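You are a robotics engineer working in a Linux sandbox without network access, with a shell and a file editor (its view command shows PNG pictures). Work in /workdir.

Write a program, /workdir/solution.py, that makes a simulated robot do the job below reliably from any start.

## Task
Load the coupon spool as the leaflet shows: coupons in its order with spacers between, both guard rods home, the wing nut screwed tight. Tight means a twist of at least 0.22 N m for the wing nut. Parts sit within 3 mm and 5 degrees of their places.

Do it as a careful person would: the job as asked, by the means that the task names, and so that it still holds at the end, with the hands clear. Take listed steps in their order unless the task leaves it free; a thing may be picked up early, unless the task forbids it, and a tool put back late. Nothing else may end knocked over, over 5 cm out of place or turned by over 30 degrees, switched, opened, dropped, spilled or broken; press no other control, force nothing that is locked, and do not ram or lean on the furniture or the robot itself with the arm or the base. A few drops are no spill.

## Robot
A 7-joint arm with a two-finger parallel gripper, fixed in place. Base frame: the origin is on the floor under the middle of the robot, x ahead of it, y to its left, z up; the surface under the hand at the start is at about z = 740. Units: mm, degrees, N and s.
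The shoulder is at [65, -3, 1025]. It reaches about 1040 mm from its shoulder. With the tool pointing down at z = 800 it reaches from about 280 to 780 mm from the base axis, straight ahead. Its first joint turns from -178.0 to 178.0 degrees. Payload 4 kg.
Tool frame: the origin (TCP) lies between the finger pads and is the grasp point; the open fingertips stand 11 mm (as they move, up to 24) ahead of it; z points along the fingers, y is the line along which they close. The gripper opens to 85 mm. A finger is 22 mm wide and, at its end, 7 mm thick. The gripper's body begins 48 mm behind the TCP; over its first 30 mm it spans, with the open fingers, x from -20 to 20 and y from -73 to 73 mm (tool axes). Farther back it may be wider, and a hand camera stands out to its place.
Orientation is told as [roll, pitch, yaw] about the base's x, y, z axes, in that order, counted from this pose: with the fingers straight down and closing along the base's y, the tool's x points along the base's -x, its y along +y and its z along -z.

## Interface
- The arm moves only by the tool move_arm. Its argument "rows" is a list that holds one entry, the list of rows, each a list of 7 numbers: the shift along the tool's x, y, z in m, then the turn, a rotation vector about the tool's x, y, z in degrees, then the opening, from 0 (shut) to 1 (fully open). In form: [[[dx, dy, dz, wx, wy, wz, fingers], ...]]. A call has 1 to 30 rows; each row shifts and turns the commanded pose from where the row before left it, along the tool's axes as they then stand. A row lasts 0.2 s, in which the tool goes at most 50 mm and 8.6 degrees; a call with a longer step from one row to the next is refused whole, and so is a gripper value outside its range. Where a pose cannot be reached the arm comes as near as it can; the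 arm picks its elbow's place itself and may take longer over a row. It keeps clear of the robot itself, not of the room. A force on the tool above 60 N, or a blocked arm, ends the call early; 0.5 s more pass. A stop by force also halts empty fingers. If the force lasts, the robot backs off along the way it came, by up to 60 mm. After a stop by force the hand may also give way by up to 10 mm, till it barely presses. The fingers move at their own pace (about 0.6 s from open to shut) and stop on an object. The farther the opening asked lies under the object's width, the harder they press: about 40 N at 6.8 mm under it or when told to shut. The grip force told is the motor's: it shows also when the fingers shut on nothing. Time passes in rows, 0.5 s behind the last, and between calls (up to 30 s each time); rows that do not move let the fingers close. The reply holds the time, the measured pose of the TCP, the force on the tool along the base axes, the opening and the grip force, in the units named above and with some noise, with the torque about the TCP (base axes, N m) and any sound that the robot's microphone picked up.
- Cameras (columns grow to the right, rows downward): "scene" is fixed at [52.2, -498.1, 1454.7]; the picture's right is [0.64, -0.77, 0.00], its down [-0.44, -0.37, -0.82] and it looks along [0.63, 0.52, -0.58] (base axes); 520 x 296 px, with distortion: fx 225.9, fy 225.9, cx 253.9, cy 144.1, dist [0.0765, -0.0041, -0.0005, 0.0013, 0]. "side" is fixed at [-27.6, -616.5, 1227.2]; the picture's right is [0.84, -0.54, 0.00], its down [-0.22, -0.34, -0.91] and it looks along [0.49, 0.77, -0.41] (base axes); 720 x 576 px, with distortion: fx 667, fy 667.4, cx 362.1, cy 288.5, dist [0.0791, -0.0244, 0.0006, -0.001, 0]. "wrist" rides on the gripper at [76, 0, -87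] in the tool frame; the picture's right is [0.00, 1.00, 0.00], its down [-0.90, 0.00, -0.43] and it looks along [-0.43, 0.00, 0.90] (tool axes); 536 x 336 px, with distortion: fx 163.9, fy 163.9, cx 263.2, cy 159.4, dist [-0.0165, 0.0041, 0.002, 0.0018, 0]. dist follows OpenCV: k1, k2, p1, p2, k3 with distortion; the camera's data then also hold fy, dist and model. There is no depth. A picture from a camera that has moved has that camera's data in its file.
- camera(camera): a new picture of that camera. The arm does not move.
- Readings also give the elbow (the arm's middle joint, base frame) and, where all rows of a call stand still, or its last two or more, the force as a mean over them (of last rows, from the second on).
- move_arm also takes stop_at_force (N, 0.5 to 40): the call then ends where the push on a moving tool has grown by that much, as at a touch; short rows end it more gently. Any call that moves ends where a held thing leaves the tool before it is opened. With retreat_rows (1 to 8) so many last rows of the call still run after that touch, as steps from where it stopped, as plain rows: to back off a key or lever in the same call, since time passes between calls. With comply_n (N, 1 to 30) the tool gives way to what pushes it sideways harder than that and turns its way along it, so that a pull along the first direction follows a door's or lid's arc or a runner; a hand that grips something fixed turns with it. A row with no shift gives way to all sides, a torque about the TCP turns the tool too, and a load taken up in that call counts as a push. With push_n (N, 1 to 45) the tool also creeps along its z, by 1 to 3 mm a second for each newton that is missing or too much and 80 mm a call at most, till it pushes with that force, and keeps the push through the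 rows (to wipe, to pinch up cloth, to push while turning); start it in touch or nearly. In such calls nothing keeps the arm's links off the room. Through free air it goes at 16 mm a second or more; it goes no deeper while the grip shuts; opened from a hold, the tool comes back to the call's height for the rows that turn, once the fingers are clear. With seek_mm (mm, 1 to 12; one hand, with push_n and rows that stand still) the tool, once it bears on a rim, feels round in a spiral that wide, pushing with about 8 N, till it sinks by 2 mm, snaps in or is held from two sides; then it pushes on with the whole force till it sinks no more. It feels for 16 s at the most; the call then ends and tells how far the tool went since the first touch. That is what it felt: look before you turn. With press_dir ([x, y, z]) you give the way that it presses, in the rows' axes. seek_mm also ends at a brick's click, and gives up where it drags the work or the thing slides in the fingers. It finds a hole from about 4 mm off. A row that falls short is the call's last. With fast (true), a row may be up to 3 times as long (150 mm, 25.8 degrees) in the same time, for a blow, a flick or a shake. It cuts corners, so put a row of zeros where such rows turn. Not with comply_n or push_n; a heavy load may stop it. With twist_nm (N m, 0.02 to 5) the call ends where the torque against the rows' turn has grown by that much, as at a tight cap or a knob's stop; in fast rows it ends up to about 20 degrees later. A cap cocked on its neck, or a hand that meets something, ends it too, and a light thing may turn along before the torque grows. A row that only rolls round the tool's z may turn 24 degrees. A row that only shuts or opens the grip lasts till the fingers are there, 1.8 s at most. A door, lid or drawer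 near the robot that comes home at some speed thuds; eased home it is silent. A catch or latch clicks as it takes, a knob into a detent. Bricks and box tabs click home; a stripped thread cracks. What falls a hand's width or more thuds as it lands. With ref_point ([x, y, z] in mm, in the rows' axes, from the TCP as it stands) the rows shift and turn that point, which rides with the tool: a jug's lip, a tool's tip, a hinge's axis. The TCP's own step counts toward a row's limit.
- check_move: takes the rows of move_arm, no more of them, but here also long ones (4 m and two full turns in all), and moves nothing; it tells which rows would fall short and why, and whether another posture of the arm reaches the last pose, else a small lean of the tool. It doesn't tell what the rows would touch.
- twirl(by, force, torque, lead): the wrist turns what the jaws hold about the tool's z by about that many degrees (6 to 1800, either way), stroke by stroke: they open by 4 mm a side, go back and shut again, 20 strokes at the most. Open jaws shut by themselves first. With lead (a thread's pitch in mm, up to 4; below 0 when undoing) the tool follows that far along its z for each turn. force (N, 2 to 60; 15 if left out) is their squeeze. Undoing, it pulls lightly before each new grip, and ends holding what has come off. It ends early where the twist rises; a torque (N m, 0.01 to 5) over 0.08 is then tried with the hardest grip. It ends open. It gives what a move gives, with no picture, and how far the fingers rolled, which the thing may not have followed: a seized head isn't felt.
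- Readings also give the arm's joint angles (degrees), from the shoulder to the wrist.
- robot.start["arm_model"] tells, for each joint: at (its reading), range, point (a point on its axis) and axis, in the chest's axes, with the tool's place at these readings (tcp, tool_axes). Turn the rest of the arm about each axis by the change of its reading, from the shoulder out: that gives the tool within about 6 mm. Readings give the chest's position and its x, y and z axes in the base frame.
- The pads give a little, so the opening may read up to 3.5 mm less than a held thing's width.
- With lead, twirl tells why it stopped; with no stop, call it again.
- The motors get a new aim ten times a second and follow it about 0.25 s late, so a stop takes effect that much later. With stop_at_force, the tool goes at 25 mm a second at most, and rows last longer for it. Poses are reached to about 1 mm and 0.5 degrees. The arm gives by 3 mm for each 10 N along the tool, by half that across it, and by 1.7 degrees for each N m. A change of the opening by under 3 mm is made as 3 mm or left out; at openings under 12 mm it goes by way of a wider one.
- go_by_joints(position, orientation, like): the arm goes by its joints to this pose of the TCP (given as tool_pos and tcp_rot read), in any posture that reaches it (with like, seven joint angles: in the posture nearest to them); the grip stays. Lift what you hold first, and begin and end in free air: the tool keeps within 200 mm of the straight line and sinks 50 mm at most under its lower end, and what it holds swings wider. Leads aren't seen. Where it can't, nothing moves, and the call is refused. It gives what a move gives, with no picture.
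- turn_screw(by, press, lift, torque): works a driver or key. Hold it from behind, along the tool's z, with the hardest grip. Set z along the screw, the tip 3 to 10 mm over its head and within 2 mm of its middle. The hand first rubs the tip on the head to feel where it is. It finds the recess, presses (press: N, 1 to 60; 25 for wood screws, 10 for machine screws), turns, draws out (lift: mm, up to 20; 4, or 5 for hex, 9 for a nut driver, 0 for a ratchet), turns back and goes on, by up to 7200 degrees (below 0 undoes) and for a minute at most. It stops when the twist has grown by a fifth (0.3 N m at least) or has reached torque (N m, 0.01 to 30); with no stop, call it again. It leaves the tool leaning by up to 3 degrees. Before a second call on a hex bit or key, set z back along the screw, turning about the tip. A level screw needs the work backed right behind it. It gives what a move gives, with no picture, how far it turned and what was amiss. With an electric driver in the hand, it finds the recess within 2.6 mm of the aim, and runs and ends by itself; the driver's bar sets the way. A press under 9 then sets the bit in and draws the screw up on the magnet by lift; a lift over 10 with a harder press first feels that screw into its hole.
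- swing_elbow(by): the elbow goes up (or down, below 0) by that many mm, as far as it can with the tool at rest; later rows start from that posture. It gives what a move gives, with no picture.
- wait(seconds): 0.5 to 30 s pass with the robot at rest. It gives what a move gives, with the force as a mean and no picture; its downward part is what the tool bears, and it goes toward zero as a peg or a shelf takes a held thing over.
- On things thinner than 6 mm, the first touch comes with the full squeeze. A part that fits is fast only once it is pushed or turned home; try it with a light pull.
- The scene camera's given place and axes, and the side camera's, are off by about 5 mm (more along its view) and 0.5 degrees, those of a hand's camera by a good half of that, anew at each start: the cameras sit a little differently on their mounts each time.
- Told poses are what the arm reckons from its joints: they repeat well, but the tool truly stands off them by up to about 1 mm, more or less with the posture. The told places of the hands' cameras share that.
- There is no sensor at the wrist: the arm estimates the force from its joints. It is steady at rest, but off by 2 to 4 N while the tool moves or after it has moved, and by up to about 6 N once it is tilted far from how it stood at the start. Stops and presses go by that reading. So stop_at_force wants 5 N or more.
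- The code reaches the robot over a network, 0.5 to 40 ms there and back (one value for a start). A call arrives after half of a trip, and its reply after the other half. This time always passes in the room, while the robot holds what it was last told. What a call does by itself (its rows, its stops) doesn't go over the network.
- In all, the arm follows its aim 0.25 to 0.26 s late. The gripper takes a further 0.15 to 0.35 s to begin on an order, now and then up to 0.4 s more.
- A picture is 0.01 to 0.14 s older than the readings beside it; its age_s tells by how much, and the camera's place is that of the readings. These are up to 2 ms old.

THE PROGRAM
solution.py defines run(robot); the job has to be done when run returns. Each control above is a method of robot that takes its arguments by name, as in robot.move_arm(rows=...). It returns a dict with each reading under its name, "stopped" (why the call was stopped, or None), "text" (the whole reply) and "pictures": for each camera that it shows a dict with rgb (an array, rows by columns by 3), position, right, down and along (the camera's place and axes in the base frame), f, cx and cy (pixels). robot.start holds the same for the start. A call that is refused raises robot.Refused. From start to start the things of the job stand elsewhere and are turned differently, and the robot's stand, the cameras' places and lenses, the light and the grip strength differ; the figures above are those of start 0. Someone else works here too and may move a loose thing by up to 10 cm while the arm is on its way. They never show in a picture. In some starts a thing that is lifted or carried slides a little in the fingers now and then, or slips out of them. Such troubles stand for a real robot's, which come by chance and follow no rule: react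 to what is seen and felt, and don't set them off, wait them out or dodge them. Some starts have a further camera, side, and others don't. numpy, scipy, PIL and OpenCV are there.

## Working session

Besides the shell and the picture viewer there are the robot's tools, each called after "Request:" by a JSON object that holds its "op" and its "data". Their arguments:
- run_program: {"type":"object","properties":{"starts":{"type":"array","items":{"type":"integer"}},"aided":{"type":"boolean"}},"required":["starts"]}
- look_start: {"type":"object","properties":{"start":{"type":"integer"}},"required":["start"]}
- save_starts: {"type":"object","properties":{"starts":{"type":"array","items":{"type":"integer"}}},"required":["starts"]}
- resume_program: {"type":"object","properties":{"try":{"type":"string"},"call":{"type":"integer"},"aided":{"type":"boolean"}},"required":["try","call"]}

Start 0 reads:
time: 0.0
tool_pos: [282.4, 362.5, 1082.4]
tcp_rot: [0.1, 0.1, 0.0]
wrist_force: [0.0, 0.0, 0.0]
wrist_torque: [0.0, 0.0, 0.0]
width: 85.2
grip_force: 0.2
joint angles: [59.0, 15.5, 1.1, 81.5, -0.4, 83.0, 122.1]
elbow: [123.0, 93.8, 1430.0]
chest position: [-0.0, -0.1, 1024.8]
chest axes: [[1.0, 0.0004, 0.0], [-0.0004, 1.0, 0.0], [0.0, 0.0, 1.0]]
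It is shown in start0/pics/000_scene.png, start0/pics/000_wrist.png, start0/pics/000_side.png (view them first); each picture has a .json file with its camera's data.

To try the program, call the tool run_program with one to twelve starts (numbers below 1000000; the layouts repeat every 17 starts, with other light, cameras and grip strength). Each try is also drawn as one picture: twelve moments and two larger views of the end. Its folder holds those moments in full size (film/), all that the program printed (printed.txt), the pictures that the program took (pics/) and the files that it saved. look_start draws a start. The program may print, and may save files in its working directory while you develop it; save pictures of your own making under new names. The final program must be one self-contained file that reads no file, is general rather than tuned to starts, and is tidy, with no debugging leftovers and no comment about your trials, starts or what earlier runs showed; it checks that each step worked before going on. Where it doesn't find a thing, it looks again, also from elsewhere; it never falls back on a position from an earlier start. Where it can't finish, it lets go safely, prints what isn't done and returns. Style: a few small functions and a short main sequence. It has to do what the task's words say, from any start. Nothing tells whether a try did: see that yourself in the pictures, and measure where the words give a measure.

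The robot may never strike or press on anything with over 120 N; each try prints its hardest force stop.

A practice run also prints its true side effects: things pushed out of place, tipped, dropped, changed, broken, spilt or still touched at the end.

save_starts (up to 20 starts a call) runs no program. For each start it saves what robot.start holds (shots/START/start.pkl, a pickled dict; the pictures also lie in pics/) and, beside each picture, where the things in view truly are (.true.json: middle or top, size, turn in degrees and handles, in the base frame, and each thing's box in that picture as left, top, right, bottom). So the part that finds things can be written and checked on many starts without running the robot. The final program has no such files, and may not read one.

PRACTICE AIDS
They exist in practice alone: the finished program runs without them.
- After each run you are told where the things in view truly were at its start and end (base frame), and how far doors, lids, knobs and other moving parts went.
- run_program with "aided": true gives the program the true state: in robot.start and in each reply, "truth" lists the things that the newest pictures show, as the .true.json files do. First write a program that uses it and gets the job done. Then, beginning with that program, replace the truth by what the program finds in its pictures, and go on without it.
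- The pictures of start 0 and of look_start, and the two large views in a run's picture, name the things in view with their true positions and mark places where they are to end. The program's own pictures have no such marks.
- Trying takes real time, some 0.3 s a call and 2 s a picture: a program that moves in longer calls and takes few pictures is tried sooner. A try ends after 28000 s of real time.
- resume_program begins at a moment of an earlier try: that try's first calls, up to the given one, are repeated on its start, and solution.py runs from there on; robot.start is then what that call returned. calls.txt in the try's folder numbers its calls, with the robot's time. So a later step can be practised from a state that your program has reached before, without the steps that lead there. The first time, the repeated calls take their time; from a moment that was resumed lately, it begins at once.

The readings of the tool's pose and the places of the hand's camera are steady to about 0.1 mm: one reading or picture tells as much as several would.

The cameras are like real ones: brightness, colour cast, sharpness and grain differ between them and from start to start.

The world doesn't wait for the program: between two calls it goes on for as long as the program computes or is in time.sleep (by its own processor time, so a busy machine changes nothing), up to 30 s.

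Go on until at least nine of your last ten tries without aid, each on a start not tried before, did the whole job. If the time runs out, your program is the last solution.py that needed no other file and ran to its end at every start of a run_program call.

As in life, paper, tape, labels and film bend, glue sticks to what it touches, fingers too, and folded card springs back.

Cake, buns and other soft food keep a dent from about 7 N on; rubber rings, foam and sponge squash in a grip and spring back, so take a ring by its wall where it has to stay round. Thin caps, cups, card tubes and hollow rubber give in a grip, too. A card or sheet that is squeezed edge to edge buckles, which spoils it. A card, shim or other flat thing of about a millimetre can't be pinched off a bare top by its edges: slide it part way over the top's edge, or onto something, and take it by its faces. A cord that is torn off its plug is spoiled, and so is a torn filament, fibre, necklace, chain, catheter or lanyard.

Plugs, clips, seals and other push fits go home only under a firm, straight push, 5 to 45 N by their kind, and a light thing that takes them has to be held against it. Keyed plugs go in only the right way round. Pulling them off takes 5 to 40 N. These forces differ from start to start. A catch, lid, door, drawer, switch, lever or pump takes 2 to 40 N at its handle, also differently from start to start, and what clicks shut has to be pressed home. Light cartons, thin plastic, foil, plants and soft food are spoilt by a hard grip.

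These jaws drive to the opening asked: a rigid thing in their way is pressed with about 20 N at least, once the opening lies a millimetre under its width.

```bash
cd /workdir; ls -laR . | head -50; cat start0/pics/*.json; nproc; python3 -V
```

```text
.:
total 16
drwxr-xr-x  4 agent agent 4096 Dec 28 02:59 .
drwxr-xr-x 22 root  root  4096 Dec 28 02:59 ..
drwxr-xr-x  2 agent agent 4096 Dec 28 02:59 pics
drwxr-xr-x  3 agent agent 4096 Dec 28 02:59 start0

./pics:
total 8
drwxr-xr-x 2 agent agent 4096 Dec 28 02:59 .
drwxr-xr-x 4 agent agent 4096 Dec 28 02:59 ..

./start0:
total 12
drwxr-xr-x 3 agent agent 4096 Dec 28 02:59 .
drwxr-xr-x 4 agent agent 4096 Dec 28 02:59 ..
drwxr-xr-x 2 agent agent 4096 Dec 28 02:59 pics

./start0/pics:
total 1144
drwxr-xr-x 2 agent agent   4096 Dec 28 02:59 .
drwxr-xr-x 3 agent agent   4096 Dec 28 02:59 ..
-rw-r--r-- 1 agent agent    275 Jan  1  1970 000_scene.json
-rw-r--r-- 1 agent agent 261804 Jan  1  1970 000_scene.png
-rw-r--r-- 1 agent agent    274 Jan  1  1970 000_side.json
-rw-r--r-- 1 agent agent 539778 Jan  1  1970 000_side.png
-rw-r--r-- 1 agent agent    270 Jan  1  1970 000_wrist.json
-rw-r--r-- 1 agent agent 346208 Jan  1  1970 000_wrist.png
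{"position": [52.2, -498.1, 1454.7], "right": [0.6424, -0.7664, 0.0], "down": [-0.4434, -0.3717, -0.8156], "along": [0.6251, 0.5239, -0.5786], "f": 225.9, "cx": 253.9, "cy": 144.1, "fy": 225.9, "dist": [0.0765, -0.0041, -0.0005, 0.0013, 0], "model": "radial", "age_s": 0.035}{"position": [-27.6, -616.5, 1227.2], "right": [0.8411, -0.5409, 0.0], "down": [-0.221, -0.3436, -0.9127], "along": [0.4937, 0.7677, -0.4086], "f": 667.0, "cx": 362.1, "cy": 288.5, "fy": 667.4, "dist": [0.0791, -0.0244, 0.0006, -0.001, 0], "model": "radial", "age_s": 0.041}{"position": [206.2, 362.2, 1169.8], "right": [-0.0011, 1.0, 0.0011], "down": [0.9028, 0.0006, 0.4301], "along": [0.4301, 0.0015, -0.9028], "f": 163.9, "cx": 263.2, "cy": 159.4, "fy": 163.9, "dist": [-0.0165, 0.0041, 0.002, 0.0018, 0], "model": "radial", "age_s": 0.044}2
Python 3.13.15
```

View /workdir/start0/pics/000_scene.png

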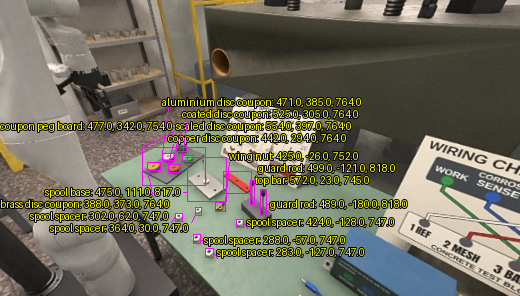

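View /workdir/start0/pics/000_wrist.png

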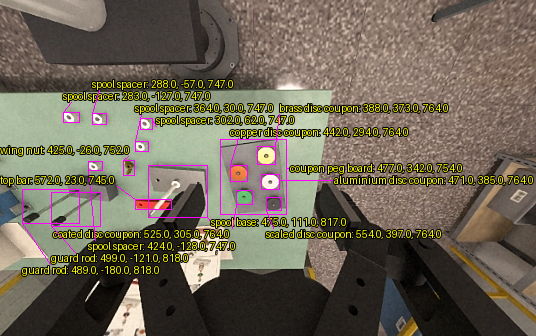

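View /workdir/start0/pics/000_side.png

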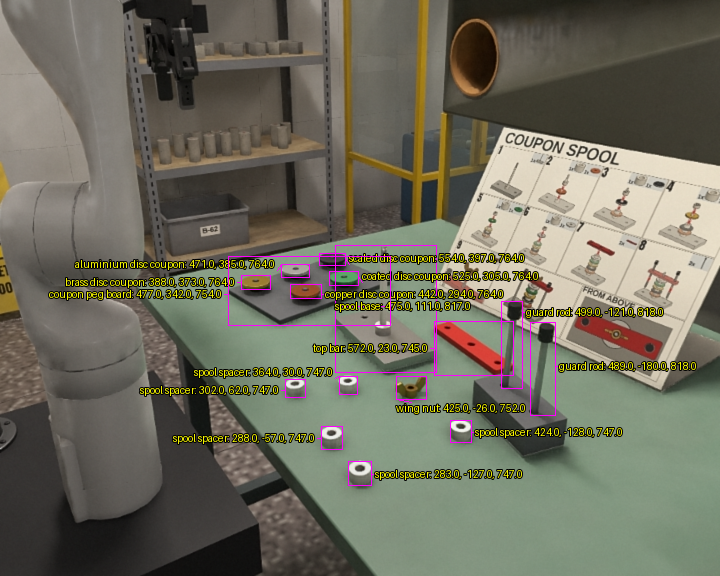

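Request:
{"op": "save_starts", "data": {"starts": [0,1,2,3,4,5,6,7,8,9,10,11,12,13,14,15,16]}}

```text
shots/0: start.pkl, pics/000_scene.true.json, pics/000_wrist.true.json, pics/000_side.true.json
shots/1: start.pkl, pics/000_scene.true.json, pics/000_wrist.true.json, pics/000_side.true.json
shots/2: start.pkl, pics/000_scene.true.json, pics/000_wrist.true.json, pics/000_side.true.json
shots/3: start.pkl, pics/000_scene.true.json, pics/000_wrist.true.json, pics/000_side.true.json
shots/4: start.pkl, pics/000_scene.true.json, pics/000_wrist.true.json, pics/000_side.true.json
shots/5: start.pkl, pics/000_scene.true.json, pics/000_wrist.true.json, pics/000_side.true.json
shots/6: start.pkl, pics/000_scene.true.json, pics/000_wrist.true.json, pics/000_side.true.json
shots/7: start.pkl, pics/000_scene.true.json, pics/000_wrist.true.json, pics/000_side.true.json
shots/8: start.pkl, pics/000_scene.true.json, pics/000_wrist.true.json, pics/000_side.true.json
shots/9: start.pkl, pics/000_scene.true.json, pics/000_wrist.true.json, pics/000_side.true.json
shots/10: start.pkl, pics/000_scene.true.json, pics/000_wrist.true.json, pics/000_side.true.json
shots/11: start.pkl, pics/000_scene.true.json, pics/000_wrist.true.json, pics/000_side.true.json
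shots/12: start.pkl, pics/000_scene.true.json, pics/000_wrist.true.json, pics/000_side.true.json
shots/13: start.pkl, pics/000_scene.true.json, pics/000_wrist.true.json, pics/000_side.true.json
shots/14: start.pkl, pics/000_scene.true.json, pics/000_wrist.true.json, pics/000_side.true.json
shots/15: start.pkl, pics/000_scene.true.json, pics/000_wrist.true.json, pics/000_side.true.json
shots/16: start.pkl, pics/000_scene.true.json, pics/000_wrist.true.json, pics/000_side.true.json
```

```bash
cd /workdir; ls -R shots | head -30; cat shots/0/pics/*wrist.true.json; echo; python3 -c "
import pickle
d=pickle.load(open('shots/0/start.pkl','rb'))
for k,v in d.items():
    if k!='pictures': print(k,v)
for k,v in d['pictures'].items(): print(k,{a:(b if a!='rgb' else b.shape) for a,b in v.items()})
"; pip list 2>/dev/null; free -g
```

```text
shots:
0
1
10
11
12
13
14
15
16
2
3
4
5
6
7
8
9

shots/0:
pics
start.pkl

shots/0/pics:
000_scene.json
000_scene.png
000_scene.true.json
000_side.json
000_side.png
000_side.true.json
{"time_s": 0.0, "things": [{"name": "spool base", "centre": [475.0, 111.0, 817.0], "size": [160.0, 84.0, 155.0], "yaw": -95.0, "tilt": 0, "foot_top_z": [740.0, 895.0], "box": [148, 165, 207, 217]}, {"name": "copper disc coupon", "centre": [442.0, 294.0, 764.0], "size": [48.0, 48.0, 5.0], "yaw": 98.0, "tilt": 0, "foot_top_z": [762.0, 767.0], "box": [230, 165, 247, 181]}, {"name": "spool spacer", "centre": [302.0, 62.0, 747.0], "size": [23.0, 23.0, 14.0], "yaw": 104.0, "tilt": 0, "foot_top_z": [740.0, 754.0], "box": [140, 118, 152, 129]}, {"name": "scaled disc coupon", "centre": [554.0, 397.0, 764.0], "size": [48.0, 48.0, 5.0], "yaw": 98.0, "tilt": 0, "foot_top_z": [762.0, 767.0], "box": [266, 197, 281, 210]}, {"name": "spool spacer", "centre": [364.0, 30.0, 747.0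], "size": [23.0, 23.0, 14.0], "yaw": 80.0, "tilt": 0, "foot_top_z": [740.0, 754.0], "box": [135, 141, 148, 151]}, {"name": "brass disc coupon", "centre": [388.0, 373.0, 764.0], "size": [48.0, 48.0, 5.0], "yaw": 98.0, "tilt": 0, "foot_top_z": [762.0, 767.0], "box": [257, 146, 275, 164]}, {"name": "spool spacer", "centre": [283.0, -127.0, 747.0], "size": [23.0, 23.0, 14.0], "yaw": 113.0, "tilt": 0, "foot_top_z": [740.0, 754.0], "box": [63, 112, 79, 122]}, {"name": "coated disc coupon", "centre": [525.0, 305.0, 764.0], "size": [48.0, 48.0, 5.0], "yaw": 98.0, "tilt": 0, "foot_top_z": [762.0, 767.0], "box": [236, 190, 252, 204]}, {"name": "spool spacer", "centre": [288.0, -57.0, 747.0], "size": [23.0, 23.0, 14.0], "yaw": 94.0, "tilt": 0, "foot_top_z": [740.0, 754.0], "box": [92, 113, 106, 124]}, {"name": "aluminium disc coupon", "centre": [471.0, 385.0, 764.0], "size": [48.0, 48.0, 5.0], "yaw": 98.0, "tilt": 0, "foot_top_z": [762.0, 767.0], "box": [261, 174, 279, 189]}, {"name": "spool spacer", "centre": [424.0, -128.0, 747.0], "size": [23.0, 23.0, 14.0], "yaw": -120.0, "tilt": 0, "foot_top_z": [740.0, 754.0], "box": [88, 161, 102, 170]}, {"name": "top bar", "centre": [572.0, 23.0, 745.0], "size": [152.0, 32.0, 10.0], "yaw": -94.0, "tilt": 0, "foot_top_z": [740.0, 750.0], "box": [135, 199, 171, 209]}, {"name": "guard rod", "centre": [499.0, -121.0, 818.0], "size": [16.0, 16.0, 148.0], "yaw": 80.0, "tilt": 1, "foot_top_z": [744.0, 892.0], "box": [51, 192, 100, 226]}, {"name": "guard rod", "centre": [489.0, -180.0, 818.0], "size": [16.0, 16.0, 148.0], "yaw": 80.0, "tilt": 1, "foot_top_z": [744.0, 892.0], "box": [22, 189, 79, 223]}, {"name": "wing nut", "centre": [425.0, -26.0, 752.0], "size": [44.0, 18.0, 24.0], "yaw": -6.0, "tilt": 0, "foot_top_z": [740.0, 764.0], "box": [123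, 160, 134, 175]}, {"name": "coupon peg board", "centre": [477.0, 342.0, 754.0], "size": [160.0, 240.0, 29.0], "yaw": -82.0, "tilt": 0, "foot_top_z": [740.0, 769.0], "box": [220, 139, 286, 214]}]}
stopped None
text time: 0.0
tool_pos: [282.4, 362.5, 1082.4]
tcp_rot: [0.1, 0.1, 0.0]
wrist_force: [0.0, 0.0, 0.0]
wrist_torque: [0.0, 0.0, 0.0]
width: 85.2
grip_force: 0.2
joint angles: [59.0, 15.5, 1.1, 81.5, -0.4, 83.0, 122.1]
elbow: [123.0, 93.8, 1430.0]
chest position: [-0.0, -0.1, 1024.8]
chest axes: [[1.0, 0.0004, 0.0], [-0.0004, 1.0, 0.0], [0.0, 0.0, 1.0]]
time 0.0
tool_pos [282.4, 362.5, 1082.4]
tcp_rot [0.1, 0.1, 0.0]
wrist_force [0.0, 0.0, 0.0]
wrist_torque [0.0, 0.0, 0.0]
width 85.2
grip_force 0.2
joint angles [59.0, 15.5, 1.1, 81.5, -0.4, 83.0, 122.1]
elbow [123.0, 93.8, 1430.0]
chest position [-0.0, -0.1, 1024.8]
chest axes [[1.0, 0.0004, 0.0], [-0.0004, 1.0, 0.0], [0.0, 0.0, 1.0]]
arm_model {'at': [59.05, 15.54, 1.14, 81.46, -0.38, 82.99, 122.1], 'range': [[-175.0, 175.0], [-126.0, 126.0], [-175.0, 175.0], [2.0, 145.0], [-175.0, 175.0], [-117.0, 117.0], [-175.0, 175.0]], 'point': [[60.0, 0.0, -128.4], [64.6, -2.8, 0.0], [99.1, 42.3, 202.7], [122.6, 94.0, 405.4], [227.1, 272.6, 379.9], [282.8, 361.8, 367.0], [282.5, 362.1, 199.6]], 'axis': [[0.0, 0.0, 1.0], [-0.8576, 0.5143, 0.0], [-0.1378, -0.2297, -0.9635], [-0.8476, 0.5306, -0.0053], [-0.5272, -0.841, 0.1218], [-0.8472, 0.5313, 0.0012], [0.0009, -0.0009, 1.0]], 'slides': [False, False, False, False, False, False, False], 'tcp': [282.4, 362.2, 57.5], 'tool_axes': [[-1.0, -0.0002, 0.0009], [-0.0002, 1.0, 0.0009], [-0.0009, 0.0009, -1.0]]}
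scene {'position': array([  52.2, -498.1, 1454.7]), 'right': array([ 0.6424, -0.7664,  0.    ]), 'down': array([-0.4434, -0.3717, -0.8156]), 'along': array([ 0.6251,  0.5239, -0.5786]), 'f': 225.9, 'cx': 253.9, 'cy': 144.1, 'fy': 225.9, 'dist': array([ 0.0765, -0.0041, -0.0005,  0.0013,  0.    ]), 'model': 'radial', 'age_s': 0.035, 'rgb': (296, 520, 3)}
wrist {'position': array([ 206.2,  362.2, 1169.8]), 'right': array([-0.0011,  1.    ,  0.0011]), 'down': array([9.028e-01, 6.000e-04, 4.301e-01]), 'along': array([ 0.4301,  0.0015, -0.9028]), 'f': 163.9, 'cx': 263.2, 'cy': 159.4, 'fy': 163.9, 'dist': array([-0.0165,  0.0041,  0.002 ,  0.0018,  0.    ]), 'model': 'radial', 'age_s': 0.044, 'rgb': (336, 536, 3)}
side {'position': array([ -27.6, -616.5, 1227.2]), 'right': array([ 0.8411, -0.5409,  0.    ]), 'down': array([-0.221 , -0.3436, -0.9127]), 'along': array([ 0.4937,  0.7677, -0.4086]), 'f': 667.0, 'cx': 362.1, 'cy': 288.5, 'fy': 667.4, 'dist': array([ 0.0791, -0.0244,  0.0006, -0.001 ,  0.    ]), 'model': 'radial', 'age_s': 0.041, 'rgb': (576, 720, 3)}
               total        used        free      shared  buff/cache   available
Mem:               3           0           3           0           0           3
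Swap:              0           0           0
```

```bash
cd /workdir; mkdir -p tmp; python3 -c "
import pickle,cv2,numpy as np,json
ims=[]
for s in range(17):
    d=pickle.load(open(f'shots/{s}/start.pkl','rb'))
    print(s,d['tool_pos'],d['tcp_rot'],d['joint angles'],d['chest position'],{k:(v['rgb'].shape,v['f'],list(v['position'])) for k,v in d['pictures'].items()})
    im=d['pictures'].get('side',d['pictures']['scene'])['rgb']
    ims.append(cv2.resize(im[:,:,::-1],(640,512)))
for k in range(3):
    a=ims[k*6:k*6+6]
    while len(a)<6:a.append(a[0]*0)
    cv2.imwrite(f'tmp/side{k}.png',np.vstack([np.hstack(a[:3]),np.hstack(a[3:])]))
im=cv2.imread('shots/0/pics/000_side.png')
cv2.imwrite('tmp/a.png',cv2.resize(im[110:400,420:720],None,fx=4,fy=4,interpolation=cv2.INTER_CUBIC))
"
```

```text
0 [282.4, 362.5, 1082.4] [0.1, 0.1, 0.0] [59.0, 15.5, 1.1, 81.5, -0.4, 83.0, 122.1] [-0.0, -0.1, 1024.8] {'scene': ((296, 520, 3), 225.9, [np.float64(52.2), np.float64(-498.1), np.float64(1454.7)]), 'wrist': ((336, 536, 3), 163.9, [np.float64(206.2), np.float64(362.2), np.float64(1169.8)]), 'side': ((576, 720, 3), 667.0, [np.float64(-27.6), np.float64(-616.5), np.float64(1227.2)])}
1 [280.8, 364.0, 997.8] [0.0, 0.0, 0.0] [57.7, 18.6, -1.2, 93.2, 0.4, 68.3, 121.0] [-0.0, -0.0, 1025.0] {'scene': ((296, 520, 3), 153.9, [np.float64(219.7), np.float64(647.8), np.float64(1293.8)]), 'wrist': ((336, 536, 3), 163.9, [np.float64(204.7), np.float64(364.0), np.float64(1085.0)]), 'side': ((576, 720, 3), 722.7, [np.float64(-280.6), np.float64(782.7), np.float64(1143.5)])}
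2 [453.0, -79.5, 1054.8] [0.1, -0.1, -0.1] [8.9, 13.3, 26.5, 90.7, -6.1, 77.4, -161.8] [-0.2, -0.2, 1024.8] {'scene': ((296, 520, 3), 221.2, [np.float64(221.0), np.float64(-497.7), np.float64(1294.4)]), 'wrist': ((336, 536, 3), 163.9, [np.float64(376.5), np.float64(-79.8), np.float64(1142.1)]), 'side': ((576, 720, 3), 757.8, [np.float64(-50.9), np.float64(1038.4), np.float64(1292.5)])}
3 [424.0, 148.0, 1001.7] [0.0, -0.1, -0.1] [-13.5, 20.5, -48.2, 97.5, 16.3, 69.2, 141.3] [0.0, 0.1, 1024.6] {'scene': ((296, 520, 3), 222.0, [np.float64(220.4), np.float64(648.3), np.float64(1454.2)]), 'wrist': ((336, 536, 3), 163.9, [np.float64(347.5), np.float64(148.4), np.float64(1088.7)]), 'side': ((576, 720, 3), 703.7, [np.float64(-506.3), np.float64(477.9), np.float64(1047.5)])}
4 [219.5, 404.5, 1075.9] [0.0, 0.0, 0.1] [67.3, 17.1, -1.4, 80.5, 0.4, 82.4, 111.4] [0.0, -0.1, 1024.8] {'scene': ((296, 520, 3), 174.7, [np.float64(399.1), np.float64(648.0), np.float64(1453.9)]), 'wrist': ((336, 536, 3), 163.9, [np.float64(143.2), np.float64(404.6), np.float64(1163.3)]), 'side': ((576, 720, 3), 723.8, [np.float64(542.5), np.float64(-454.1), np.float64(1240.3)])}
5 [28.0, 375.2, 1089.9] [-0.1, 0.1, -0.1] [94.1, 8.9, -0.7, 88.6, 0.0, 82.5, 85.2] [-0.2, 0.0, 1024.8] {'scene': ((296, 520, 3), 202.1, [np.float64(401.4), np.float64(-647.2), np.float64(1295.1)]), 'wrist': ((336, 536, 3), 163.9, [np.float64(-48.2), np.float64(375.4), np.float64(1177.1)]), 'side': ((576, 720, 3), 642.4, [np.float64(698.1), np.float64(-401.9), np.float64(1200.7)])}
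6 [478.9, 127.8, 1007.1] [0.0, -0.1, 0.0] [-16.4, 27.7, -50.8, 88.6, 22.0, 74.1, 142.7] [0.0, -0.1, 1024.9] {'scene': ((296, 520, 3), 208.2, [np.float64(49.9), np.float64(498.1), np.float64(1453.7)]), 'wrist': ((336, 536, 3), 163.9, [np.float64(402.6), np.float64(127.5), np.float64(1093.8)]), 'side': ((576, 720, 3), 757.8, [np.float64(-303.7), np.float64(691.7), np.float64(1075.5)])}
7 [200.2, 413.7, 1080.5] [0.0, 0.0, 0.0] [70.9, 17.3, -0.3, 79.4, 0.1, 83.4, 108.8] [0.0, -0.1, 1024.8] {'scene': ((296, 520, 3), 230.1, [np.float64(400.6), np.float64(-497.3), np.float64(1454.6)]), 'wrist': ((336, 536, 3), 163.9, [np.float64(123.9), np.float64(413.9), np.float64(1167.8)]), 'side': ((576, 720, 3), 613.6, [np.float64(721.3), np.float64(-330.6), np.float64(1048.2)])}
8 [452.0, 164.5, 1031.6] [0.0, -0.1, 0.0] [-9.8, 23.4, -47.4, 87.8, 17.6, 76.4, 140.6] [0.0, 0.1, 1024.9] {'scene': ((296, 520, 3), 202.1, [np.float64(222.6), np.float64(-648.0), np.float64(1455.5)]), 'wrist': ((336, 536, 3), 163.9, [np.float64(375.5), np.float64(164.6), np.float64(1118.8)]), 'side': ((576, 720, 3), 626.4, [np.float64(837.7), np.float64(-320.4), np.float64(1268.8)])}
9 [459.9, -8.7, 1035.9] [0.0, 0.0, 0.0] [-45.8, 25.9, -66.0, 91.4, 24.1, 78.4, 157.0] [-0.1, -0.1, 1024.8] {'scene': ((296, 520, 3), 202.8, [np.float64(51.9), np.float64(499.2), np.float64(1453.9)]), 'wrist': ((336, 536, 3), 163.9, [np.float64(383.5), np.float64(-8.7), np.float64(1123.0)]), 'side': ((576, 720, 3), 697.3, [np.float64(-305.2), np.float64(666.2), np.float64(1223.1)])}
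10 [363.4, 281.8, 1085.2] [0.0, 0.0, 0.0] [37.3, 14.3, -7.2, 82.7, 1.8, 83.1, 135.5] [-0.1, -0.0, 1024.9] {'scene': ((296, 520, 3), 202.3, [np.float64(51.9), np.float64(648.2), np.float64(1454.2)]), 'wrist': ((336, 536, 3), 163.9, [np.float64(287.0), np.float64(282.1), np.float64(1172.7)]), 'side': ((576, 720, 3), 757.8, [np.float64(-519.1), np.float64(323.0), np.float64(1076.6)])}
11 [182.0, 422.0, 1050.5] [-0.1, 0.0, 0.1] [73.7, 18.3, 0.0, 83.5, 0.0, 78.3, 106.4] [0.1, 0.1, 1024.8] {'scene': ((296, 520, 3), 222.9, [np.float64(400.0), np.float64(-497.5), np.float64(1454.8)]), 'wrist': ((336, 536, 3), 163.9, [np.float64(105.5), np.float64(422.1), np.float64(1137.7)]), 'side': ((576, 720, 3), 757.8, [np.float64(749.2), np.float64(-446.0), np.float64(1109.6)])}
12 [429.3, 277.2, 1010.6] [0.0, 0.0, 0.0] [25.0, 23.8, -17.6, 84.2, 7.3, 73.1, 136.7] [-0.3, 0.1, 1024.9] {'scene': ((296, 520, 3), 153.9, [np.float64(52.2), np.float64(651.3), np.float64(1454.3)]), 'wrist': ((336, 536, 3), 163.9, [np.float64(353.0), np.float64(277.2), np.float64(1098.0)]), 'side': ((576, 720, 3), 724.5, [np.float64(647.8), np.float64(-356.1), np.float64(1153.5)])}
13 [395.5, 176.7, 1051.0] [0.0, 0.0, 0.0] [-0.8, 13.2, -35.5, 93.3, 7.8, 76.0, 144.0] [0.1, -0.1, 1024.9] {'scene': ((296, 520, 3), 176.1, [np.float64(51.8), np.float64(648.1), np.float64(1294.3)]), 'wrist': ((336, 536, 3), 163.9, [np.float64(319.1), np.float64(176.9), np.float64(1138.5)]), 'side': ((576, 720, 3), 655.6, [np.float64(-88.3), np.float64(-729.3), np.float64(1109.5)])}
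14 [39.8, 374.1, 1079.7] [0.0, 0.0, 0.0] [92.5, 8.8, -0.4, 90.6, 0.1, 80.6, 87.0] [-0.0, -0.0, 1024.8] {'scene': ((296, 520, 3), 195.6, [np.float64(398.4), np.float64(-497.9), np.float64(1454.3)]), 'wrist': ((336, 536, 3), 163.9, [np.float64(-36.6), np.float64(374.2), np.float64(1167.1)]), 'side': ((576, 720, 3), 726.3, [np.float64(-362.9), np.float64(713.7), np.float64(1170.9)])}
15 [543.5, -9.6, 1014.5] [-0.1, -0.1, 0.0] [-31.5, 34.9, -53.9, 78.4, 28.0, 80.5, 158.1] [0.1, -0.0, 1024.7] {'scene': ((296, 520, 3), 226.2, [np.float64(51.6), np.float64(648.6), np.float64(1454.4)]), 'wrist': ((336, 536, 3), 163.9, [np.float64(467.3), np.float64(-9.4), np.float64(1101.6)]), 'side': ((576, 720, 3), 656.8, [np.float64(-271.0), np.float64(797.7), np.float64(1204.6)])}
16 [270.7, 371.6, 1098.8] [0.0, 0.0, 0.0] [60.8, 15.6, 0.7, 78.3, -0.2, 86.0, 119.9] [-0.0, -0.1, 1024.6] {'scene': ((296, 520, 3), 153.9, [np.float64(218.4), np.float64(-497.4), np.float64(1295.5)]), 'wrist': ((336, 536, 3), 163.9, [np.float64(194.5), np.float64(371.7), np.float64(1186.2)]), 'side': ((576, 720, 3), 568.8, [np.float64(-500.9), np.float64(264.0), np.float64(1089.8)])}
```

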